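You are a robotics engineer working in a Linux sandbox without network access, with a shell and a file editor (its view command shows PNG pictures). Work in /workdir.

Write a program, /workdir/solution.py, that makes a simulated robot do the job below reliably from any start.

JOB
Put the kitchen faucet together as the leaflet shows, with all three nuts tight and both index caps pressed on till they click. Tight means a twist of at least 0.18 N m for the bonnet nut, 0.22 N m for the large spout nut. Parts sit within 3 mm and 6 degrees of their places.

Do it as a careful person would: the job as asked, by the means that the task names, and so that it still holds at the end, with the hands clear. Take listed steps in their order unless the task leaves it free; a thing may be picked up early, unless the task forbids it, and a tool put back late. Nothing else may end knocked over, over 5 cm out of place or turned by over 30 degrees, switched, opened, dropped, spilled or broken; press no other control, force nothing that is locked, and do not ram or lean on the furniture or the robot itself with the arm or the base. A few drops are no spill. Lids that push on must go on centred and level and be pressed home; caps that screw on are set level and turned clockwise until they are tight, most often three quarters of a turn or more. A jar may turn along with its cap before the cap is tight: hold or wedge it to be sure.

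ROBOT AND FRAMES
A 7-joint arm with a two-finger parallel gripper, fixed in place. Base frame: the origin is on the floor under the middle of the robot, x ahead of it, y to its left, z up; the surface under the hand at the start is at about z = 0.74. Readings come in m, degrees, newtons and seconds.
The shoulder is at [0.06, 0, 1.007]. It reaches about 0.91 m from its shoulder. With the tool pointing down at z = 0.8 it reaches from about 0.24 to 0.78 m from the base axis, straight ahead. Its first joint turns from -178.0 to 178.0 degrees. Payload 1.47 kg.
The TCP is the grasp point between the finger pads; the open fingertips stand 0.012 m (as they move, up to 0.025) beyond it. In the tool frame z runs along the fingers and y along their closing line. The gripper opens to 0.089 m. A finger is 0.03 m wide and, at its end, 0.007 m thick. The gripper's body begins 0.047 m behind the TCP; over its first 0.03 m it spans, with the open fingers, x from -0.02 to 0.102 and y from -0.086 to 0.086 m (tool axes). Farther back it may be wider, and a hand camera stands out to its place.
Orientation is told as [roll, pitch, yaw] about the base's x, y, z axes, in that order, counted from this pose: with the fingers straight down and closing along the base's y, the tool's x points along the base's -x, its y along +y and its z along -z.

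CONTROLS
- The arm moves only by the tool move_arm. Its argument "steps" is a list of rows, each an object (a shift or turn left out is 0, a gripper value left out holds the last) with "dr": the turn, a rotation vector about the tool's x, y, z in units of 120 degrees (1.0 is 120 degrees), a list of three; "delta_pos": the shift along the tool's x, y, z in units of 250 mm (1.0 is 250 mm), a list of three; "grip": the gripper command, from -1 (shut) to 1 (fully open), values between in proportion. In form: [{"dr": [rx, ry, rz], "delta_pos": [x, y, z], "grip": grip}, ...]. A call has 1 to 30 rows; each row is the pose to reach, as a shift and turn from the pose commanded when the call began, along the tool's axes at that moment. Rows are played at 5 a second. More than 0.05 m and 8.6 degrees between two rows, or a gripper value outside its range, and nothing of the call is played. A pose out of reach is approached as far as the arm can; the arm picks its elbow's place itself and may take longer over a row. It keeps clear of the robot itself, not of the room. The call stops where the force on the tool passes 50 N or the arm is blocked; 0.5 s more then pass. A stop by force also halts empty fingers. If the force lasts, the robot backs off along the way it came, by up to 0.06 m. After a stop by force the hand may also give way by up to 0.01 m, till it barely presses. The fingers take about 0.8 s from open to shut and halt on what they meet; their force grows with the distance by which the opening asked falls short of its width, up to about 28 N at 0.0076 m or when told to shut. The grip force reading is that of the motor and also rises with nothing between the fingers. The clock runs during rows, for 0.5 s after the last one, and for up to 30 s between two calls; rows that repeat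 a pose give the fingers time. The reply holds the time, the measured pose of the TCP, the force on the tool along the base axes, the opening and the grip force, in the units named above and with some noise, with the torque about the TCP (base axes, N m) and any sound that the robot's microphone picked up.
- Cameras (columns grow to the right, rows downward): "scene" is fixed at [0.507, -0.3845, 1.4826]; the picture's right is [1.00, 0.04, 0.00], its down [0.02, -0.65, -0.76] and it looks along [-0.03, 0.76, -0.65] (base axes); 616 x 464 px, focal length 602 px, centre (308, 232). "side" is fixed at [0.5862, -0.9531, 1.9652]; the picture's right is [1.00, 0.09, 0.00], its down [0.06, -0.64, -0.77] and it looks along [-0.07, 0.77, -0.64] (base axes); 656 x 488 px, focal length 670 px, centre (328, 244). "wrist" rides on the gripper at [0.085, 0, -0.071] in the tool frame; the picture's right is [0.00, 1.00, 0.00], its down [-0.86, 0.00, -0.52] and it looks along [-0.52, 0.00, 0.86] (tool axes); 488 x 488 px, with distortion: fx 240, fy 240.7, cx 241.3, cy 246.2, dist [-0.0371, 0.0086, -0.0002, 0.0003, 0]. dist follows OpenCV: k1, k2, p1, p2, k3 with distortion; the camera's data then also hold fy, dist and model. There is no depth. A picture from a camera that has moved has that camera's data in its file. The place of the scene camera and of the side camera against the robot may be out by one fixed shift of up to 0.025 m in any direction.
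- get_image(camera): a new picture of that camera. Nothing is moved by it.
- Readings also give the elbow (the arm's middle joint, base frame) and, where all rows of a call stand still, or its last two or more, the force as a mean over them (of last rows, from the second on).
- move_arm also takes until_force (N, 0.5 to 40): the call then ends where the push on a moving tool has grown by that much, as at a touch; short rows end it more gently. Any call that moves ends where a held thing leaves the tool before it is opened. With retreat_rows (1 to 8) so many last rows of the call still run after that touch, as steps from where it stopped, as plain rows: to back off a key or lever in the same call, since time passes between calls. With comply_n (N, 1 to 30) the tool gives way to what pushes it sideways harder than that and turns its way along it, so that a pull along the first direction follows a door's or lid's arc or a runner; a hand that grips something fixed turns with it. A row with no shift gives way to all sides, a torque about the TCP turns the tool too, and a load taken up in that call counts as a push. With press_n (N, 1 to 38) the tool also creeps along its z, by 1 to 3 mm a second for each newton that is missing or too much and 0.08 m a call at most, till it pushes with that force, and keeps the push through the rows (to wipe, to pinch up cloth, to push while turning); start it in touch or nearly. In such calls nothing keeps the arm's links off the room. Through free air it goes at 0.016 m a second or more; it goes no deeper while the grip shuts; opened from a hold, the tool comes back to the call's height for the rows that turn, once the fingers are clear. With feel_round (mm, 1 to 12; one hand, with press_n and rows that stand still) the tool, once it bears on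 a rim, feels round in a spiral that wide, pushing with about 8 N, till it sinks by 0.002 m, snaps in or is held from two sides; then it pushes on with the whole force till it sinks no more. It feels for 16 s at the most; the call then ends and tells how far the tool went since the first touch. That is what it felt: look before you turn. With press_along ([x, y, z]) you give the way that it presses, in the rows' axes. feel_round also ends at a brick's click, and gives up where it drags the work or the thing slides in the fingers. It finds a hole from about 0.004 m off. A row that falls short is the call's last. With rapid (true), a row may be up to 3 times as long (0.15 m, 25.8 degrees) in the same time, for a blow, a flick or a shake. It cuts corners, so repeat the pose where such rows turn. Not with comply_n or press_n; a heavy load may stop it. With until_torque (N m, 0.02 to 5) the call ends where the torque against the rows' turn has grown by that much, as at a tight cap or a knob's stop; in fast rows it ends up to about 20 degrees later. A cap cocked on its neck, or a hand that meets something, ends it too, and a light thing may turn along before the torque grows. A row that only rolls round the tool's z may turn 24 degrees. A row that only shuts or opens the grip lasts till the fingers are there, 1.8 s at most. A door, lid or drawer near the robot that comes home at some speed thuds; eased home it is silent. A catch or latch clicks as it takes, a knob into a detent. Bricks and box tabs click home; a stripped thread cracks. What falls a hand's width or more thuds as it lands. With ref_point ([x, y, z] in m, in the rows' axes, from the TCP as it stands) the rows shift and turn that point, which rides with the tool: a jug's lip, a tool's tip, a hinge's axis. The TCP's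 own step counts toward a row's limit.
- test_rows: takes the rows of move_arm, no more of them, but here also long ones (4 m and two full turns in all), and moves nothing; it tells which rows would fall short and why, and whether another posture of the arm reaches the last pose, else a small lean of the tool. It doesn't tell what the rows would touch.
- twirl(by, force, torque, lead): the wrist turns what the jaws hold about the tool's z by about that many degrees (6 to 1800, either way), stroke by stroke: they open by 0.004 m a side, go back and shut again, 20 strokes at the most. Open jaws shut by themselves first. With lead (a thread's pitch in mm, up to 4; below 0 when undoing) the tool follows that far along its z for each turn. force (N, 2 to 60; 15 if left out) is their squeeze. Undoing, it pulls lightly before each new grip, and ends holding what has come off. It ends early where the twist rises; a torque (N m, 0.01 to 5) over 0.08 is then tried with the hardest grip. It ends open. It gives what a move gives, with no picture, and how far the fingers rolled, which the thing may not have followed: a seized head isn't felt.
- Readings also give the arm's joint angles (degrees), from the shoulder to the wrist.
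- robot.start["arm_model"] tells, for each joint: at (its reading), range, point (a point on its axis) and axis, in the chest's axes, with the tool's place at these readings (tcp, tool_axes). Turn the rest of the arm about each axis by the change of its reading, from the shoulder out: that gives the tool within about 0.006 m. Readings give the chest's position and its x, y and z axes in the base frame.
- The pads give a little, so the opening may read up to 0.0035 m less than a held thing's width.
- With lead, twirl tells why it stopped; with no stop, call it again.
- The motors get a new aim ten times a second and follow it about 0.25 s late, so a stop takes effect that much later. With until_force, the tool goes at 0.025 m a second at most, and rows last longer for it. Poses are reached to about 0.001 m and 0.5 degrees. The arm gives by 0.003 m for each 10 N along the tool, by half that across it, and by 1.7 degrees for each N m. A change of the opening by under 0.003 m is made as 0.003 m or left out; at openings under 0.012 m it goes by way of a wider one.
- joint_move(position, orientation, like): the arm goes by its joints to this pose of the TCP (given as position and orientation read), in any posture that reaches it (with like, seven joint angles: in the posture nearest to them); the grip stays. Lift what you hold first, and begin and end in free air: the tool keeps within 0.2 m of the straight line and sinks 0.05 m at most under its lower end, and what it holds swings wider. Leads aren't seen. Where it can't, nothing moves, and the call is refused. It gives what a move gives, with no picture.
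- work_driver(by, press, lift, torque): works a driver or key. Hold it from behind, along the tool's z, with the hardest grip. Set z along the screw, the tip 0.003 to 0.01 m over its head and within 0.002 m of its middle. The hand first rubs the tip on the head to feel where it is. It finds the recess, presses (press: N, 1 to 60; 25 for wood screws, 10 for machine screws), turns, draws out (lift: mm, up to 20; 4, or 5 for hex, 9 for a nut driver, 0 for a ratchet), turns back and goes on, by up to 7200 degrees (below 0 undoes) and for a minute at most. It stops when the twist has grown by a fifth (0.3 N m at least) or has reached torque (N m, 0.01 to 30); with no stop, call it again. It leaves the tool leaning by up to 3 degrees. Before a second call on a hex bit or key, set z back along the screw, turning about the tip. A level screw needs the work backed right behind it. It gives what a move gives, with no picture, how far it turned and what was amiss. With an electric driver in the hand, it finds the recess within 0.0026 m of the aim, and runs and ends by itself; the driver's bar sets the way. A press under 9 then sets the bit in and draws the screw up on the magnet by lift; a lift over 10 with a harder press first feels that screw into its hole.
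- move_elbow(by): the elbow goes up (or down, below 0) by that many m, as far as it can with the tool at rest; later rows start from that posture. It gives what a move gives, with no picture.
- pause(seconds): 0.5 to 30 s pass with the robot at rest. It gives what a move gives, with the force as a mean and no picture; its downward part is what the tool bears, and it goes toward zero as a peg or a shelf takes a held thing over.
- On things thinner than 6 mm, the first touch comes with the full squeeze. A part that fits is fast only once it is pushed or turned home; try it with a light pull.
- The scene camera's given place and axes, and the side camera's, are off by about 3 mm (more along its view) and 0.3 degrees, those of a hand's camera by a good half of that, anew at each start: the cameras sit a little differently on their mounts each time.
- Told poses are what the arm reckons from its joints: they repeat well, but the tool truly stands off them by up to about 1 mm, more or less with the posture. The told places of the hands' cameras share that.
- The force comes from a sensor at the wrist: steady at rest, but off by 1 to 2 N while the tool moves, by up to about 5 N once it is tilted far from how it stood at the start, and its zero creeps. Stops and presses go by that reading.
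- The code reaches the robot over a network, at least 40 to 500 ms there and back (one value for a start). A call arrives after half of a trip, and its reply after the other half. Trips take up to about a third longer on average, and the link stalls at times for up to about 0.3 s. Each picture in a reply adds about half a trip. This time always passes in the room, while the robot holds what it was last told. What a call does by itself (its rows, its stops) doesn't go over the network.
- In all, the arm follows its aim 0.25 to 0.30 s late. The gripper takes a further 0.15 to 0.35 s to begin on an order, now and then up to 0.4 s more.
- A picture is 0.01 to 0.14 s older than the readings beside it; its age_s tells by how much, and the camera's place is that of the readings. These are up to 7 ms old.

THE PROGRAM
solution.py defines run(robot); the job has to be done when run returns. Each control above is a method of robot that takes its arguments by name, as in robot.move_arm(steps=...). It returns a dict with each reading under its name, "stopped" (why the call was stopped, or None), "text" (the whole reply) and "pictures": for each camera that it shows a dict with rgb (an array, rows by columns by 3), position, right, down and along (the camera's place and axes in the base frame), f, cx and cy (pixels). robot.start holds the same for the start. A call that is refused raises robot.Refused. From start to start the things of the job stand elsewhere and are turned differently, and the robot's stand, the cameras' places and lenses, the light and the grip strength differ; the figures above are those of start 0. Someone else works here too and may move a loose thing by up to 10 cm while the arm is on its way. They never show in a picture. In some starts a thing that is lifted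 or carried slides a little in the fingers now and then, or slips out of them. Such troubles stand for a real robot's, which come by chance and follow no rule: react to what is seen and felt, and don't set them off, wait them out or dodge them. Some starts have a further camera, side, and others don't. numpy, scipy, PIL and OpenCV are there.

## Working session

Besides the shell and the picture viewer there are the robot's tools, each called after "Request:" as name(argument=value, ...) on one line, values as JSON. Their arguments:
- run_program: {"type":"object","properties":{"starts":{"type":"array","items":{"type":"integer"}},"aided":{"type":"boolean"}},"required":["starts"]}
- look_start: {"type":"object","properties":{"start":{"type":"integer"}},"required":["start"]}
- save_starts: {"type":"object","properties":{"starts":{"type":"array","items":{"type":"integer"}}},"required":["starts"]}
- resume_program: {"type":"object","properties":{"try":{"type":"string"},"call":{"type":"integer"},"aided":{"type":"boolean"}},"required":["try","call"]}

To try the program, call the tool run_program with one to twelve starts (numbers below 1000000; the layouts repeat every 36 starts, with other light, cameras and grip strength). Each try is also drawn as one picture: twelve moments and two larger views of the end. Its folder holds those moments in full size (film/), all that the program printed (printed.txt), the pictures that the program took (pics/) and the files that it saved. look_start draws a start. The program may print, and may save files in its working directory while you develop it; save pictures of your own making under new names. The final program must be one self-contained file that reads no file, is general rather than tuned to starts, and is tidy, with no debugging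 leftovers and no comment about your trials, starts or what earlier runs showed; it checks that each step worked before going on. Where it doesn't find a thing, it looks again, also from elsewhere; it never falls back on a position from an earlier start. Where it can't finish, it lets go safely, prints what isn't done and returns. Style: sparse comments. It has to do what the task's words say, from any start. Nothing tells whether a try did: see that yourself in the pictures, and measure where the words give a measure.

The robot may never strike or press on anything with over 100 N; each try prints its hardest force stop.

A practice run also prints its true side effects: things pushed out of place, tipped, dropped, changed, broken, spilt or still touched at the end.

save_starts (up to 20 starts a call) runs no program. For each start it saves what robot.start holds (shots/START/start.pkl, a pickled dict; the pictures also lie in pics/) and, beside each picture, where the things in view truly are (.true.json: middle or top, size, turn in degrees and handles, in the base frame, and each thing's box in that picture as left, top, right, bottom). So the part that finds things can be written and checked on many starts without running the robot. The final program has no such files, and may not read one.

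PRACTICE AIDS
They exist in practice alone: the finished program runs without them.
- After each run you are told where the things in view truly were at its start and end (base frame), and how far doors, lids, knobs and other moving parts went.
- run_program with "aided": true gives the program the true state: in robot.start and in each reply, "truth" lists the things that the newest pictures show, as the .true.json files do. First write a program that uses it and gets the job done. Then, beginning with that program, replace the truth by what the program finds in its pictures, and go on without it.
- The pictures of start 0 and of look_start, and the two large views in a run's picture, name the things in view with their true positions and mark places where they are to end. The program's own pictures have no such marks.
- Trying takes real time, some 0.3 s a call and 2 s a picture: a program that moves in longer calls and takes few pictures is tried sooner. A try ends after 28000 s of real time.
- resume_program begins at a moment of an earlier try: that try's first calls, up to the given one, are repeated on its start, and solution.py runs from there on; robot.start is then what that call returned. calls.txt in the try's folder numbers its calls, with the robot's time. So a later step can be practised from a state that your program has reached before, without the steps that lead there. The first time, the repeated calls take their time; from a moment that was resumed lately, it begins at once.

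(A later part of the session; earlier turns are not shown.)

View /workdir/tmp/a.png

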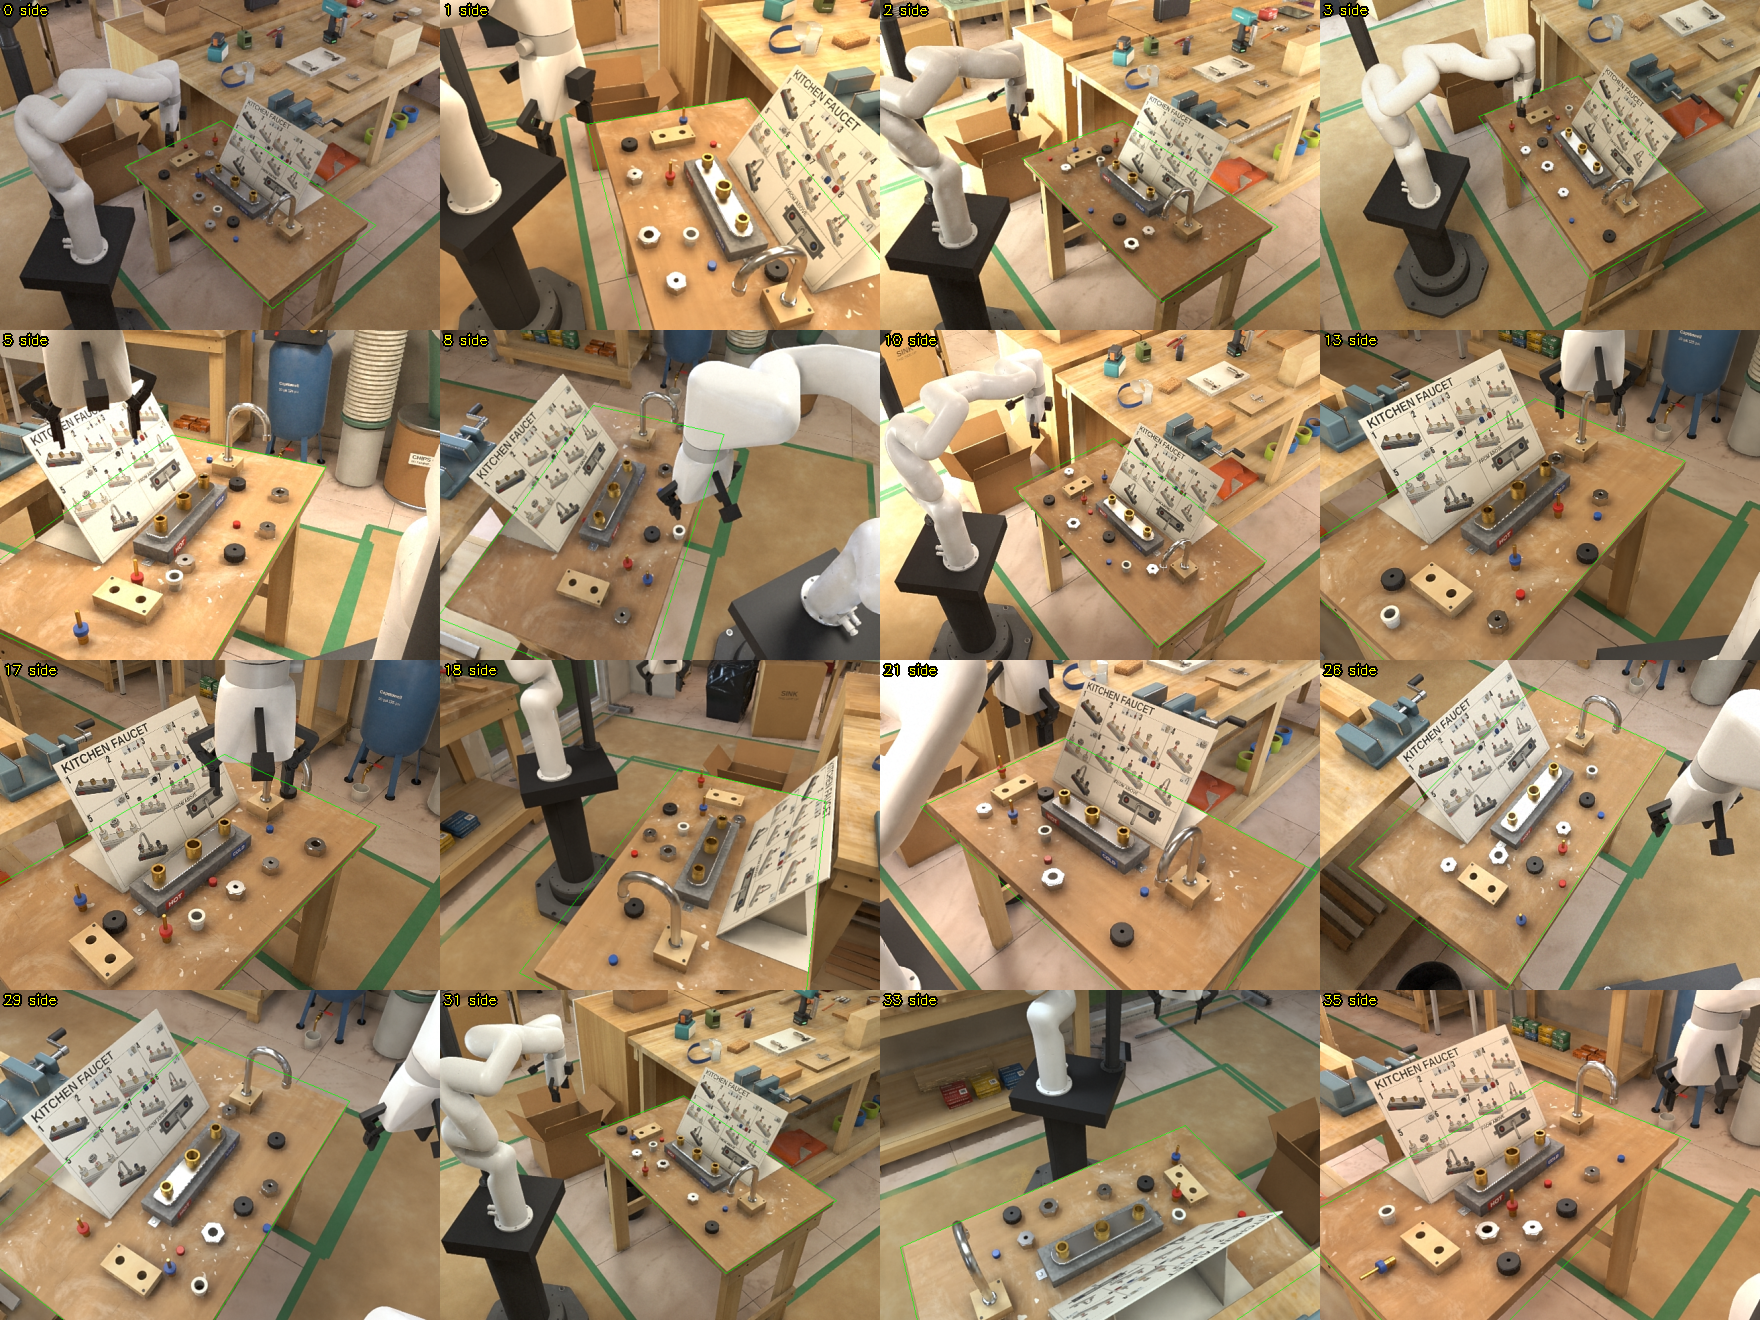

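```bash
cd /workdir && wc -l src/*.py && cat src/a_base.py src/b_shapes.py src/c_vision.py
```

```text
   86 src/a_base.py
  182 src/b_shapes.py
  217 src/c_vision.py
  167 src/d_space.py
   90 src/e_arm.py
  244 src/f_bench.py
  323 src/g_plan.py
  623 src/h_job.py
 1932 total
"""Assembles the kitchen faucet: cartridges, bushing, nuts, knobs, caps, spout."""
import copy
import functools
import itertools

import cv2
import numpy as np
from scipy.ndimage import map_coordinates, maximum_filter
from scipy.optimize import least_squares
from scipy.spatial.transform import Rotation

UP = np.array([0.0, 0.0, 1.0])
TOOL_AT_ZERO = np.diag([-1.0, 1.0, -1.0])
SHOULDER = np.array([0.06, 0.0, 1.007])
EYE = np.array([0.085, 0.0, -0.0713])
OPEN = 0.089


class Failed(Exception):
    """A step didn't work; it may be tried again."""


def unit(v):
    return v / np.linalg.norm(v, axis=-1, keepdims=True)


def spin(axis, degrees):
    return Rotation.from_rotvec(np.multiply.outer(degrees, axis), degrees=True).as_matrix()


def heading(v):
    return np.degrees(np.arctan2(v[..., 1], v[..., 0]))


def wrap(degrees, period=360):
    return (degrees + period / 2) % period - period / 2


def lean(axis):
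    return np.degrees(np.arccos(np.clip(axis[2], -1, 1)))


def ring(radius, z=0.0, n=36):
    a = np.arange(n) * 2 * np.pi / n
    return np.c_[radius * np.cos(a), radius * np.sin(a), np.full(n, z)]


def hand_axes(azimuth, tilt):
    """Tool axes with the camera toward the azimuth and the fingers tilted the same way."""
    return spin(UP, azimuth) @ np.diag([1.0, -1.0, -1.0]) @ spin([0, 1, 0], tilt)


def tip_reach(width):
    """How far the fingertips stand beyond the TCP."""
    return np.sqrt(0.055 ** 2 - (width / 2 - 0.009) ** 2) - 0.030


class Frame:
    def __init__(self, p, R=np.eye(3)):
        self.p, self.R = np.array(p, float), np.array(R, float)

    def out(self, points):
        return np.asarray(points) @ self.R.T + self.p

    def into(self, points):
        return (np.asarray(points) - self.p) @ self.R

    def __matmul__(self, other):
        return Frame(self.out(other.p), self.R @ other.R)

    def inverse(self):
        return Frame(-self.p @ self.R, self.R.T)

    def shifted(self, by):
        return Frame(self.p + by, self.R)

    def turned(self, rotation, about):
        return Frame(about + rotation @ (self.p - about), rotation @ self.R)

    @property
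    def axis(self):
        return self.R[:, 2]

    @property
    def yaw(self):
        return heading(self.R[:, 0])


# ---------------------------------------------------------------- shapes
# outline(eye) gives the edges seen from a point, as points and steps along them.

def line(a, b, spacing):
    a, b = np.array(a, float), np.array(b, float)
    n = int(np.linalg.norm(b - a) / spacing) + 1
    return np.c_[a + np.outer((np.arange(n) + 0.5) / n, b - a), np.tile((b - a) / n, (n, 1))]


def circle(radius, z):
    n = int(np.clip(radius * 2200, 14, 42))
    points = ring(radius, z, n)
    return np.c_[points, np.cross(UP, points) * 2 * np.pi / n]


class Turned:
    """A part built of layers (top, radius) about its z axis, with its middle at the origin."""

    def __init__(self, name, colour, layers, band, holes=(0, 0), hexagon=False, side_lean=90):
        self.name, self.colour, self.holes, self.hexagon, self.side_lean = name, colour, holes, hexagon, side_lean
        self.hue = colour if colour in ('red', 'blue') else 'metal'
        self.height = layers[-1][0]
        self.levels = np.array([0] + [top for top, _ in layers]) - self.height / 2
        self.radii = np.array([radius for _, radius in layers])
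        self.radius = self.radii.max() * (1.155 if hexagon else 1)
        self.band, self.band_level = band, self.levels[band:band + 2].mean() * (self.hue != 'metal')
        rims = [circle(r, z) for r, z in zip(holes, self.levels[[0, -1]]) if r]
        for k, radius in enumerate(self.radii):
            for z, beyond in ((self.levels[k], k - 1), (self.levels[k + 1], k + 1)):
                if hexagon and k == 0:
                    corners = ring(self.radius, z, 12)[1::2]
                    rims += [line(a, b, 0.004) for a, b in zip(corners, np.roll(corners, 1, 0))]
                elif not 0 <= beyond < len(layers) or self.radii[beyond] < radius - 0.0005:
                    rims.append(circle(radius, z))
        self.rims = np.concatenate(rims)

    def contains(self, points):
        layer = np.searchsorted(self.levels, points[..., 2])
        out = np.hypot(points[..., 0], points[..., 1])
        if self.hexagon:
            out = np.where(layer == 1, (points @ ring(1, 0, 6).T).max(-1), out)
        return out < np.r_[0, self.radii - 0.0002, 0][layer]

    def shown(self, points, eye):
        steps = np.array([1, 2, 4, 7, 11, 16, 22, 29, 37, 46])[:, None] * 0.001
        return ~self.contains(points[:, None] + unit(eye - points)[:, None] * steps).any(1)

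    def outline(self, eye):
        edges, away = [self.rims], np.hypot(*eye[:2])
        for k, radius in enumerate(self.radii):
            if self.hexagon and k == 0:
                feet = ring(self.radius, 0, 12)[1::2]
            elif away > radius:
                feet = spin(UP, heading(eye) + np.degrees(np.arccos(radius / away)) * np.array([1, -1]))[:, :, 0] * radius
            else:
                continue
            edges += [line(foot + UP * self.levels[k], foot + UP * self.levels[k + 1], 0.004) for foot in feet]
        edges = np.concatenate(edges)
        return edges[self.shown(edges[:, :3], eye)]

    def skin(self, eye, up):
        """Points that face the eye on the surfaces that bear the part's colour, but for metal that mirrors the table."""
        radius, (low, high) = self.radii[self.band], self.levels[self.band:self.band + 2]
        top = self.height / 2 if self.radii[-1] > 0.75 * radius else high
        sides = np.repeat(ring(1, 0, 6), 2, 0) if self.hexagon else ring(1, 0, 12)
        points = np.r_[ring(0.75 * radius, top, 12), ring(0.9 * radius, low, 12), sides * radius + UP * (low + high) / 2]
        normals = np.r_[ring(0, 1, 12), ring(0, -1, 12), sides]
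        rays = unit(eye - points)
        facing = (rays * normals).sum(1)
        mirrored = (2 * facing[:, None] * normals - rays) @ up
        points = points[(facing > 0.3) & (mirrored > (0.2 if self.colour == 'metal' else -2))]
        return points[self.shown(points, eye)]

    def solids(self, frame):
        middles, halves = (self.levels[1:] + self.levels[:-1]) / 2, np.diff(self.levels) / 2
        return [Solid(frame @ Frame(UP * z), r * self.radius / self.radii.max(), h)
                for z, r, h in zip(middles, self.radii, halves)]

    def balls(self):
        scale = self.radius / self.radii.max()
        return np.concatenate([np.c_[ring(r * scale - 0.002, z, 8), np.full(8, 0.003)]
                               for k, r in enumerate(self.radii) for z in self.levels[k:k + 2] + [0.002, -0.002]])

    def drop(self, R):
        """Height of the middle over the lowest point."""
        return -(self.rims[:, :3] @ R[2]).min()


class Block:
    """A box with its origin in the middle of its top."""

    def __init__(self, length, width, height, holes=()):
        self.half, self.holes = np.array([length, width, height]) / 2, holes

    def outline(self, eye):
        corners = np.array([[1, 1, 0], [-1, 1, 0], [-1, -1, 0], [1, -1, 0]]) * self.half
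        edges = [line(a, b, 0.007) for a, b in zip(corners, np.roll(corners, 1, 0))]
        return np.concatenate(edges + [circle(r, 0) + [x, y, 0, 0, 0, 0] for x, y, r in self.holes])

    def solids(self, frame):
        return [Solid(frame @ Frame(-UP * self.half[2]), *self.half)]


class Deck:
    """The faucet's base: origin on top of the middle port, x toward COLD, y toward the back."""
    ports = {'hot': (-0.1016, 0.0141, 0.010), 'middle': (0.0, 0.018, 0.0139), 'cold': (0.1016, 0.0141, 0.010)}
    height = 0.078

    def outline(self, eye):
        return np.concatenate([circle(r, 0) + [x, 0, 0, 0, 0, 0] for x, *radii in self.ports.values() for r in radii])

    def solids(self, frame):
        base = [Solid(frame @ Frame([0, 0, -0.0605]), 0.15, 0.045, 0.0175),
                Solid(frame @ Frame([0, 0, -0.037]), 0.13, 0.028, 0.009),
                Solid(frame @ Frame([0, 0, -0.076]), 0.172, 0.011, 0.003)]
        return base + [Solid(frame @ Frame([x, 0, -0.02]), r, 0.02) for x, r, _ in self.ports.values()]


class Base(Deck):
    """The ports with the edges of the plate and the block under them, which show from afar."""

    def outline(self, eye):
        plate = [line([-0.11, y, -0.034], [0.1, y, -0.034], 0.007) for y in (-0.027, 0.027)]
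        return np.concatenate([super().outline(eye), Block(0.3, 0.09, 0).outline(eye) - [0, 0, 0.045, 0, 0, 0]] + plate)


class Leaflet:
    """The leaning card: origin on the table in the middle of its lower edge."""
    half_width, length, slope = 0.21, 0.318, 57.0

    def outline(self, eye):
        top = spin([1, 0, 0], self.slope) @ [0, self.length, 0]
        side = np.array([self.half_width, 0, 0])
        return np.concatenate([line(-side, side, 0.012), line(top - side, top + side, 0.012),
                               line(side, top + side, 0.008), line(-side, top - side, 0.008)])

    def solids(self, frame):
        sheet = frame @ Frame([0, 0, 0], spin([1, 0, 0], self.slope))
        return [Solid(sheet @ Frame([0, self.length / 2, 0]), self.half_width, self.length / 2, 0.003),
                Solid(frame @ Frame([0, 0.095, 0]), self.half_width, 0.095, 0.002)]


class Spout:
    """The gooseneck: origin under its flange, z up the riser, nozzle toward -y."""
    name, tube, bend, riser, foot, flange = 'spout', 0.0099, 0.055, 0.1175, 0.034, 0.015

    def __init__(self):
        arc = np.linspace(0, np.pi, 22)[1:]
        self.spine = np.r_[np.outer(np.linspace(0.008, self.riser, 15), UP),
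                           np.c_[0 * arc, self.bend * (np.cos(arc) - 1), self.riser + self.bend * np.sin(arc)],
                           np.c_[np.zeros(4), np.full(4, -2 * self.bend), self.riser - 0.008 * np.arange(1, 5)]]

    def outline(self, eye):
        steps = np.gradient(self.spine, axis=0)
        out = unit(np.cross(steps, self.spine - eye)) * self.tube
        rim = circle(self.flange, 0.003)
        return np.r_[np.c_[self.spine + out, steps], np.c_[self.spine - out, steps], rim[rim[:, :2] @ eye[:2] > -0.0005]]

    def solids(self, frame):
        knots = self.spine[[0, 14, 18, 22, 25, 28, 32, 35, 39]]
        return [Solid(frame @ Frame((a + b) / 2, spin([1, 0, 0], np.degrees(np.arctan2(a[1] - b[1], b[2] - a[2])))),
                      self.tube + 0.002 * (a[2] > 0.1), np.linalg.norm(b - a) / 2 + 0.004) for a, b in zip(knots, knots[1:])]

    def balls(self):
        return np.r_[np.c_[self.spine[::2], np.full(20, 0.013)], [[0, 0, 0.004, 0.016], [0, 0, -0.025, 0.011]]]


CARTRIDGE = [(0.024, 0.0086), (0.036, 0.0127), (0.074, 0.0038)]
CAP = [(0.013, 0.0094), (0.014, 0.0082)]
HOT_CARTRIDGE = Turned('hot cartridge', 'red', CARTRIDGE, 1, side_lean=81)
COLD_CARTRIDGE = Turned('cold cartridge', 'blue', CARTRIDGE, 1, side_lean=81)
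BUSHING = Turned('bushing', 'white', [(0.022, 0.013), (0.032, 0.0169)], 1, (0.0102, 0.0102), side_lean=80)
BONNET_NUT = Turned('bonnet nut', 'metal', [(0.0215, 0.0185), (0.024, 0.0184)], 0, (0.0145, 0.0051), True)
LARGE_NUT = Turned('large nut', 'metal', [(0.0195, 0.0225), (0.022, 0.0223)], 0, (0.0185, 0.0112), True)
KNOB = Turned('knob', 'black', [(0.005, 0.018), (0.0215, 0.0225), (0.024, 0.0205)], 1, (0.0046, 0.0041))
HOT_CAP = Turned('hot cap', 'red', CAP, 0, (0.004, 0))
COLD_CAP = Turned('cold cap', 'blue', CAP, 0, (0.004, 0))
DECK, BASE, LEAFLET, SPOUT = Deck(), Base(), Leaflet(), Spout()
SPOUT_STAND = Block(0.07, 0.07, 0.038, [(0.028, 0.028, 0.003), (-0.028, -0.028, 0.003)])
RACK = Block(0.06, 0.12, 0.025, [(0, 0.03, 0.01), (0, -0.03, 0.01)])


# ---------------------------------------------------------------- pictures

class View:
    def __init__(self, picture, tool=None, width=OPEN):
        self.told = Frame(picture['position'], Rotation.from_matrix(
            np.c_[picture['right'], picture['down'], picture['along']]).as_matrix())
        self.camera = self.told
        self.focal = np.array([picture['f'], picture.get('fy', picture['f'])])
        self.centre = np.array([picture['cx'], picture['cy']])
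        self.lens = picture.get('dist', np.zeros(5))
        self.image = cv2.GaussianBlur(picture['rgb'].astype('f4'), (0, 0), 0.7)
        self.slope = np.stack([cv2.Sobel(self.image, -1, 1, 0), cv2.Sobel(self.image, -1, 0, 1)], -1) / 8
        self.clear = np.zeros(self.image.shape[:2], np.uint8)
        self.clear[4:-4, 4:-4] = 1
        if tool is not None:
            self.hide_hand(tool, width)

    def hide_hand(self, tool, width):
        self.clear[404:] = 0
        sections = [(0.0155, 0.008, 0), (0.0155, 0.014, 0.016), (0.019, 0.028, 0.045), (0.019, 0.048, 0.08)]
        for side in (1, -1):
            corners = np.array([[x * half, side * (width / 2 + y), tip_reach(width) - back]
                                for half, thick, back in sections for x in (1, -1) for y in (-0.0008, thick)])
            self.hide(tool.out(corners))

    def hide(self, points):
        points = points[self.camera.into(points)[:, 2] > 0.01]
        if len(points) > 2:
            cv2.fillConvexPoly(self.clear, cv2.convexHull(self.pixels(points).clip(-3000, 3000).astype('i4')), 0)

    def correct(self, mount):
        self.camera = self.told @ mount

    def pixels(self, points):
        q = self.camera.into(points)
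        depth = np.maximum(q[..., 2], 1e-3)
        x, y = q[..., 0] / depth, q[..., 1] / depth
        r = np.minimum(x * x + y * y, 3.0)
        k1, k2, p1, p2, k3 = self.lens
        gain = 1 + r * (k1 + r * (k2 + r * k3))
        return np.stack([x * gain + 2 * p1 * x * y + p2 * (r + 2 * x * x),
                         y * gain + p1 * (r + 2 * y * y) + 2 * p2 * x * y], -1) * self.focal + self.centre

    def at(self, layer, pixels):
        columns = np.rint(pixels[..., 0]).clip(0, layer.shape[1] - 1).astype(int)
        rows = np.rint(pixels[..., 1]).clip(0, layer.shape[0] - 1).astype(int)
        return layer[rows, columns]

    def sees(self, points):
        return self.at(self.clear, self.pixels(points)) > 0

    def edges(self, shape, frame):
        """The shape's visible edge points: own coordinates, pixels, normals and lengths in the picture."""
        edges = shape.outline(frame.into(self.camera.p))
        edges = edges[self.sees(frame.out(edges[:, :3]))]
        pixels = self.pixels(frame.out(edges[:, :3]))
        steps = (self.pixels(frame.out(edges[:, :3] + edges[:, 3:] / 10)) - pixels) * 10
        lengths = np.linalg.norm(steps, axis=1) + 1e-9
        return edges[:, :3], pixels, steps[:, ::-1] * [1, -1] / lengths[:, None], lengths

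    def edginess(self, pixels, normals):
        slope = self.at(self.slope, pixels)
        across = slope[..., 0] * normals[:, :1] + slope[..., 1] * normals[:, 1:]
        along = slope[..., 1] * normals[:, :1] - slope[..., 0] * normals[:, 1:]
        return np.tanh(np.maximum(np.linalg.norm(across, axis=-1) - np.linalg.norm(along, axis=-1), 0) / 15)

    def snap(self, pixels, normals, reach):
        """Where the nearest strong edge crosses each normal, and how much to trust it."""
        offsets = np.arange(-reach - 0.5, reach + 0.6, 0.25)
        grid = (pixels[:, None] + normals[:, None] * offsets[:, None]).astype('f4')
        profile = cv2.remap(self.image, grid[..., 0], grid[..., 1], cv2.INTER_LINEAR)
        change, offsets = np.linalg.norm(profile[:, 4:] - profile[:, :-4], axis=2), offsets[2:-2]
        best = (np.sqrt(change) * np.exp(-0.3 * (offsets / reach) ** 2)).argmax(1)
        peak = change[np.arange(len(best)), best]
        mass = np.maximum(change - 0.7 * peak[:, None], 0) * (np.abs(offsets - offsets[best, None]) < 1.3)
        found = pixels + normals * ((mass @ offsets) / (mass.sum(1) + 1e-9))[:, None]
        return found, np.clip((peak - 5) / 20, 0, 1)


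def nudged(frame, step):
    return Frame(frame.p + step[:3], Rotation.from_rotvec(step[3:]).as_matrix() @ frame.R)


def edge_misfit(shape, frame, views, reach):
    """Matches the outline to the pictures; the result gives the misses for any nearby frame."""
    matches = []
    for view in views:
        points, pixels, normals, lengths = view.edges(shape, frame)
        if len(points):
            found, trust = view.snap(pixels, normals, reach)
            matches.append((view, points, found, normals * (trust * np.sqrt(np.minimum(lengths / 2, 1)))[:, None]))
    return lambda trial: np.concatenate([[]] + [((view.pixels(trial.out(points)) - found) * normals).sum(1)
                                                for view, points, found, normals in matches])


def refine(shape, frame, views, freedom, reaches=(3, 2, 1.5)):
    """Fits the outline; freedom holds the shifts and turns allowed, each row of its likely size."""
    freedom, total = np.array(freedom), np.zeros(len(freedom))
    start = frame
    for reach in reaches:
        misfit = edge_misfit(shape, frame, views, reach)
        misses = misfit(frame)
        slopes = np.array([misfit(nudged(frame, row / 100)) - misses for row in freedom]).T * 100
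        step = np.zeros(len(freedom))
        for _ in range(4):
            weights = 1 / (1 + ((misses + slopes @ step) / (0.3 * reach)) ** 2)
            normal = slopes.T @ (slopes * weights[:, None]) + np.eye(len(freedom))
            step = -np.linalg.solve(normal, slopes.T @ (misses * weights) + total)
        total += step
        frame = nudged(start, total @ freedom)
    return frame


def agreement(shape, frame, views, shifts=np.zeros((1, 3))):
    """The share of the outline that lies on edges in the pictures, for each shift of the shape."""
    found, whole = np.zeros(len(shifts)), 1e-9
    for view in views:
        points, pixels, normals, lengths = view.edges(shape, frame)
        if len(points) > 8:
            middle = frame.out(points.mean(0))
            moves = view.pixels(middle + shifts) - view.pixels(middle)
            found += view.edginess(pixels + moves[:, None], normals) @ lengths
            whole += lengths.sum()
    return found / whole


def support(shape, frame, views):
    """The length of the edges in the pictures that the outline meets exactly, none counted twice."""
    total = 0.0
    for view in views:
        _, pixels, normals, lengths = view.edges(shape, frame)
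        if len(pixels):
            found = view.snap(pixels, normals, 3)[0]
            met = lengths * np.exp(-((found - pixels) ** 2).sum(1) / 0.8)
            crowding = np.exp(-((found[:, None] - found) ** 2).sum(2) / 2.25) @ met / 2.66
            total += view.edginess(found, normals) @ (met / np.maximum(crowding, 1))
    return total


def hollowness(shape, frame, views):
    """Above 0 if a blind hole in a part's lower end shows as a dark spot, below 0 if it should and doesn't."""
    total = 0.0
    for view in views:
        facing = unit(frame.p - view.camera.p) @ frame.axis
        hole, rim = (frame.out(ring(share * shape.holes[0], -shape.height / 2, 12)) for share in (0.4, 1.6))
        if facing > 0.25 and view.sees(hole).all():
            inner, outer = (np.median(view.at(view.image, view.pixels(points)).sum(1)) + 1 for points in (hole, rim))
            total += facing * np.clip((0.82 - inner / outer) / 0.15, -1, 1)
    return total if shape.holes[0] and not shape.holes[1] else 0.0


def grid(half, step):
    ticks = np.arange(-half, half + step / 2, step)
    return np.array([(x, y, 0) for y in ticks for x in ticks])


def search(shape, frames, views, half, step):
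    """The best of the frames, each slid about on the level."""
    shifts = grid(half, step)
    scores = np.array([agreement(shape, frame, views, shifts) for frame in frames])
    k, j = np.unravel_index(scores.argmax(), scores.shape)
    return frames[k].shifted(shifts[j])


def freedoms(x=0.0, y=0.0, z=0.0, roll=0.0, pitch=0.0, yaw=0.0):
    sizes = np.r_[x, y, z, np.radians([roll, pitch, yaw])]
    return np.diag(sizes)[sizes > 0]


def brass_triples(view, level):
    """Likely places of three brass ports in a row on a grey base, the best first."""
    log = np.log(cv2.GaussianBlur(view.image, (0, 0), 0.7) + 8)
    redness, yellowness = log[..., 0] - log[..., 1], log[..., 1] - log[..., 2]
    step = 0.004
    ticks = np.arange(-1, 1, step)
    x, y = np.meshgrid(ticks, ticks)

    def from_above(layer, z):
        pixels = view.pixels(np.stack([x, y, np.full_like(x, z)], -1)).astype('f4')
        return cv2.GaussianBlur(cv2.remap(layer, pixels[..., 0], pixels[..., 1], cv2.INTER_LINEAR), (0, 0), 1.5)

    def sample(layer, points):
        return map_coordinates(layer, np.moveaxis((points[..., ::-1] + 1) / step, -1, 0), order=1)

    brass = from_above(np.clip(yellowness - 2 * np.maximum(redness - 0.3, 0), 0, 1.2), level - 0.015)
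    brass -= cv2.GaussianBlur(brass, (0, 0), 7)
    grey = from_above(np.clip(0.6 - np.hypot(redness, yellowness), 0, 1), level - 0.038)
    yaws = np.arange(0, 180, 2)
    along = spin(UP, yaws)[:, None, :2, 0]
    triples = []
    for row, column in np.argwhere((brass == maximum_filter(brass, 7)) & (brass > 0.08)):
        middle = ticks[[column, row]]
        scores = (sample(brass, middle + along * np.c_[[x for x, _, _ in DECK.ports.values()]]).min(1)
                  * sample(grey, middle + along * np.c_[[-0.06, -0.045, 0.045, 0.06]]).mean(1))
        triples.append((scores.max(), Frame(np.r_[middle, level], spin(UP, yaws[scores.argmax()]))))
    return sorted(triples, key=lambda triple: -triple[0])


def calibrate(deck, views, mount, height_doubt=0.01):
    """Fits the ports and the hand camera's seat on its mount together."""
    sizes = np.r_[0.02, 0.02, height_doubt, 0.1, [0.002] * 3, [0.004] * 3]
    start, step = deck, np.r_[np.zeros(4), mount.p, Rotation.from_matrix(mount.R).as_rotvec()] / sizes

    def apply(step):
        change = step * sizes
        seat = nudged(Frame(np.zeros(3)), change[4:])
        for view in views:
            view.correct(seat)
        return nudged(start, np.r_[change[:3], 0, 0, change[3]]), seat

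    for reach in (5, 4, 3, 2, 1.5, 1.5):
        misfit = edge_misfit(DECK, apply(step)[0], views, reach)
        step = least_squares(lambda s: np.r_[misfit(apply(s)[0]), s / 2], step, loss='soft_l1',
                             f_scale=0.25 * reach, max_nfev=8).x
    return apply(step)
```

```bash
cd /workdir && cat src/d_space.py src/e_arm.py
```

```text
# ---------------------------------------------------------------- free space
# A hand pose for planning is (x, y, z, azimuth, tilt); the closing line stays level.

CUBE_EDGES = np.array([np.roll(point, k) for k in range(3) for point in itertools.product((1, -1), (1, -1), np.linspace(-1, 1, 25))])


def pose_of(point, azimuth, tilt):
    radial = heading(point - SHOULDER)
    return np.r_[point, radial + wrap(azimuth - radial), tilt]


def tool_at(pose):
    return Frame(pose[:3], hand_axes(pose[3], pose[4]))


def pose_near(tool):
    ahead = np.cross(UP, tool.R[:, 1])
    return pose_of(tool.p, heading(ahead), np.degrees(np.arctan2(tool.axis @ ahead, -tool.axis[2])))


def moved(pose, by):
    return pose + np.r_[by, 0, 0]


def between(a, b, step=0.008, angle=3.0):
    span = max(np.linalg.norm((b - a)[:3]) / step, np.abs(b - a)[3:].sum() / angle)
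    return np.linspace(a, b, int(span) + 2)


def hand_balls(width):
    """The gripper, its camera and the flange as rows of x, y, z, radius."""
    tip, half = tip_reach(width), width / 2
    side = [(x, half + 0.0035, tip - z, 0.0038) for x in (-0.0117, -0.004, 0.004, 0.0117) for z in (0.0035, 0.011)]
    side += [(x, half + 0.007, tip - z, 0.007) for x in (-0.0085, 0, 0.0085) for z in (0.022, 0.035)]
    side += [(0, half + 0.014, tip - 0.048, 0.016), (0, half + 0.026, tip - 0.061, 0.012)]
    swing = np.arcsin((half - 0.009) / 0.055)
    side += [(0, 0.035 + arm * np.sin(swing + bend), -0.091 + arm * np.cos(swing + bend), 0.0105)
             for arm, bend in ((0.048, 0.42), (0.03, 0.6))]
    side += [(0, 0.033, -0.066, 0.022), (0, 0.011, -0.066, 0.022), (0, 0.025, -0.095, 0.031), (0, 0.018, -0.125, 0.04),
             (0, 0.045, -0.17, 0.013)]
    side += [(-0.044, 0.006, z, 0.014) for z in (-0.086, -0.103, -0.12)]
    side += [(x, 0.007, z, 0.009) for x, z in ((0.0825, -0.08), (0.0935, -0.0735), (0.099, -0.083), (0.088, -0.09))]
    middle = [(0, 0, -0.165, 0.052), (0, 0, -0.205, 0.05), (0, 0, -0.25, 0.058), (0.068, 0, -0.098, 0.01), (0.05, 0, -0.11, 0.01)]
    return np.r_[side, np.array(side) * [1, -1, 1, 1], middle]


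def elbow_and_wrist(poses):
    """Where the arm's joints lie with the elbow up, and how far the wrist is from the shoulder."""
    upper, fore = 0.2976, 0.3511
    along = hand_axes(poses[:, 3], poses[:, 4])[:, :, 2]
    flange = poses[:, :3] - 0.247 * along
    inward = SHOULDER - flange
    wrist = flange + 0.076 * unit(inward - (inward * along).sum(1)[:, None] * along)
    stretch = np.linalg.norm(wrist - SHOULDER, axis=1)[:, None]
    out = (wrist - SHOULDER) / stretch
    ahead = (stretch ** 2 + upper ** 2 - fore ** 2) / (2 * stretch)
    rise = np.sqrt(np.maximum(upper ** 2 - ahead ** 2, 0))
    return SHOULDER + ahead * out + rise * unit(UP - out[:, 2:] * out), wrist, stretch[:, 0]


def within_reach(poses, spare):
    """Whether the arm takes the poses neither stretched out nor with a straight or flipped wrist."""
    elbow, wrist, stretch = elbow_and_wrist(poses)
    fingers, forearm = hand_axes(poses[:, 3], poses[:, 4])[:, :, 2], unit(wrist - elbow)
    side = unit(np.cross(UP, wrist - SHOULDER))
    under = unit(np.cross(side, forearm) - 0.227 * forearm)
    down, aside = (fingers * under).sum(1), np.abs((fingers * side).sum(1))
    bent = (np.hypot(down, aside) > 0.2 + 0.08 * spare) & (down > (0.15 * spare - 0.55) * aside)
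    swing = np.abs(poses[:, 3] - heading(poses[:, :3] - SHOULDER))
    return bent & (swing < 171 - 0.6 * np.abs(poses[:, 4]) - 4 * spare) & (stretch > 0.22) & (stretch < 0.647 - 0.002 * spare)


class Solid:
    """A box, or with two half sizes a cylinder, about the origin of a frame."""

    def __init__(self, frame, *half):
        self.frame, self.half = frame, np.array(half)
        self.top = self.rims()[:, 2].max()

    def distance(self, points):
        q = np.abs(self.frame.into(points))
        if len(self.half) == 2:
            q = np.stack([np.hypot(q[..., 0], q[..., 1]), q[..., 2]], -1)
        q -= self.half
        return np.linalg.norm(np.maximum(q, 0), axis=-1) + np.minimum(q.max(-1), 0)

    def rims(self, margin=0.0):
        half = self.half + margin
        return self.frame.out(np.r_[ring(*half, 12), -ring(*half, 12)] if len(half) == 2 else CUBE_EDGES * half)


class Space:
    """Room for the hand at one opening, with what it carries, among solids."""

    def __init__(self, solids, width, load=None, floor=-1.0):
        self.solids, self.floor = solids, floor
        self.balls = hand_balls(width) if load is None else np.r_[hand_balls(width), load]

    def clearance(self, poses, spare=1):
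        """The least gap at each pose, up to 0.03; -1 where the arm can't take the pose."""
        poses = np.atleast_2d(poses)
        axes = hand_axes(poses[:, 3], poses[:, 4])
        hand = poses[:, None, :3] + self.balls[:, :3] @ axes.transpose(0, 2, 1)
        elbow, wrist, _ = elbow_and_wrist(poses)
        forearm = wrist[:, None] + np.c_[[0, 0.2, 0.4]] * (elbow - wrist)[:, None]
        centres, radii = np.concatenate([hand, forearm], 1), np.r_[self.balls[:, 3], 0.068, 0.06, 0.06]
        lows = centres[..., 2] - radii
        gaps = np.where(within_reach(poses, spare) & (lows.min(1) > self.floor), 0.03, -1.0)
        for solid in self.solids:
            near = (gaps > -1) & (lows.min(1) < solid.top + 0.03)
            if near.any():
                low = lows[near].min(0) < solid.top + 0.03
                gaps[near] = np.minimum(gaps[near], (solid.distance(centres[near][:, low]) - radii[low]).min(1))
        return gaps

    def lowest(self, pose):
        return (tool_at(pose).out(self.balls[:, :3])[:, 2] - self.balls[:, 3]).min()

    def least(self, *poses):
        """The least gap along straight moves through the poses."""
        return self.clearance(np.concatenate([between(a, b) for a, b in zip(poses, poses[1:])]), 0).min()

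    def route(self, start, goal, rng, margin=0.018):
        """Poses to pass on the way to the goal, found by growing a tree from each end."""
        ends, weights = np.array([start, goal]), np.array([1, 1, 1, 0.002, 0.003])
        allowed = np.clip(self.clearance(ends, 0) - 0.002, -0.005, margin)

        def free(a, b):
            poses = between(a, b, 0.015, 5.0)
            away = np.linalg.norm((poses[:, None] - ends) * weights, axis=2)
            needed = np.minimum((allowed + 0.15 * away).min(1), margin)
            return ((self.clearance(poses, 0) >= needed) | (away.min(1) < 0.008)).all()

        def pulled_taut(path):
            for share, k in itertools.product((0.5, 0.4, 0.3, 0.2, 0.1), range(1, len(path) - 1)):
                for aim in (path[k - 1] + path[k + 1]) / 2, path[k - 1], path[k + 1]:
                    via = path[k] + share * (aim - path[k])
                    if free(path[k - 1], via) and free(via, path[k + 1]):
                        path[k] = via
            return path[1:]

        if free(start, goal):
            return [goal]
        trees = [[[start]], [[goal]]]
        for attempt in range(900):
            point = start[:3] + rng.uniform(-0.1, 1.1) * (goal - start)[:3] + rng.normal(0, 0.03 + attempt / 4000, 3)
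            point[2] = rng.uniform(ends[:, 2].min(), min(ends[:, 2].max() + 0.04 + attempt / 400, 1.2))
            turn = start[3:] + rng.uniform(0, 1, 2) * (goal - start)[3:] + rng.normal(0, min(attempt / 4, 30), 2)
            via = np.r_[point, turn[0], np.clip(turn[1], -50, 62)]
            if self.clearance(via)[0] < margin:
                continue
            grown = []
            for tree in trees:
                nearest = min(tree, key=lambda path: np.linalg.norm((path[-1] - via) * weights))
                if free(nearest[-1], via):
                    tree.append(nearest + [via])
                    grown.append(tree[-1])
            if len(grown) == 2:
                rest, path = grown[0][1:] + grown[1][-2::-1], [start]
                while rest:
                    k = next((k for k in range(len(rest) - 1, 0, -1) if free(path[-1], rest[k])), 0)
                    path.append(rest[k])
                    rest = rest[k + 1:]
                return pulled_taut(path)
        raise Failed('no free way for the hand')


# ---------------------------------------------------------------- the arm

class Arm:
    """Tool frames here include the offset between the arm's readings and the hand camera's."""

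    def __init__(self, robot):
        self.robot, self.sounds = robot, []
        self.offset, self.offsets = np.zeros(3), []
        self.note(robot.start)

    def note(self, reply):
        turn = Rotation.from_euler('xyz', reply['orientation'], degrees=True).as_matrix()
        self.tool = Frame(reply['position'] + self.offset, turn @ TOOL_AT_ZERO)
        self.force, self.torque = np.array(reply['force']), np.array(reply['ft_torque'])
        self.width, self.joints = reply['width'], np.array(reply['joint angles'])
        self.elbow, self.stopped, self.text = np.array(reply['elbow']), reply['stopped'], reply['text']
        self.sounds += [row for row in self.text.splitlines() if row.startswith('heard')]

    @property
    def pose(self):
        return pose_near(self.tool)

    def play(self, frames, **options):
        """Passes through tool frames until they are done or the arm is stopped."""
        for first in range(0, len(frames), 30):
            rows = []
            for frame in frames[first:first + 30]:
                step = self.tool.inverse() @ frame
                rows.append({'delta_pos': (step.p / 0.25).tolist(),
                             'dr': (Rotation.from_matrix(step.R).as_rotvec(degrees=True) / 120).tolist()})
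            self.note(self.robot.move_arm(steps=rows, **options))
            if self.stopped or 'out of reach' in self.text:
                break

    def glide(self, goal, step=0.02, **options):
        """Goes straight to a tool frame."""
        shift = goal.p - self.tool.p
        turn = Rotation.from_matrix(goal.R @ self.tool.R.T).as_rotvec(degrees=True)
        n = int(max(np.linalg.norm(shift) / step, np.linalg.norm(turn) / 6)) + 1
        frames = [Frame(self.tool.p + shift * k / n, spin(turn, k / n) @ self.tool.R) for k in range(1, n + 1)]
        self.play(frames + frames[-1:], **options)

    def turn(self, centre, degrees, **options):
        """Turns clockwise about an upright axis."""
        angles = np.linspace(0, degrees, int(abs(degrees) / 7.6) + 2)[1:]
        self.play([self.tool.turned(spin(UP, -angle), centre) for angle in angles], **options)

    def follow(self, path, pace=1.0):
        for goal in path:
            self.play([tool_at(pose) for pose in between(self.pose, goal, 0.04 * pace, 7.0)[1:]])
            if self.stopped:
                raise Failed(f'the arm was stopped: {self.stopped}')
            if np.linalg.norm(self.tool.p - goal[:3]) > 0.006 or np.abs(self.pose - goal)[3:].max() > 3:
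                raise Failed('the arm fell short')

    def grip(self, width):
        self.note(self.robot.move_arm(steps=[{'grip': float(np.clip(2 * width / OPEN - 1, -1, 1))}]))

    def press(self, force, rows=10, **options):
        down = (-UP @ self.tool.R).tolist()
        self.note(self.robot.move_arm(steps=[{}] * rows, press_n=force, press_along=down, **options))

    def ease(self):
        if self.force[2] > 3:
            self.press(1, 8, comply_n=1)

    def rest(self):
        self.note(self.robot.pause(seconds=0.5))

    def raise_elbow(self):
        sag = elbow_and_wrist(self.pose[None])[0][0, 2] - self.elbow[2]
        if sag > 0.02:
            self.note(self.robot.move_elbow(by=float(sag)))

    def unwind(self, pose):
        tool = tool_at(pose)
        radial = heading(tool.p - SHOULDER)
        angles = Rotation.from_matrix(tool.R @ TOOL_AT_ZERO).as_euler('xyz', degrees=True)
        like = [float(radial), 0, 0, 110, 0, 80, float(radial - pose[3])]
        self.note(self.robot.joint_move(position=tool.p.tolist(), orientation=angles.tolist(), like=like))

    def picture(self):
        picture = self.robot.get_image(camera='wrist')['pictures']['wrist']
        told = self.tool.shifted(-self.offset)
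        self.offsets.append(picture['position'] - told.out(EYE))
        self.offset = np.median(self.offsets, axis=0)
        self.tool = told.shifted(self.offset)
        return picture
```

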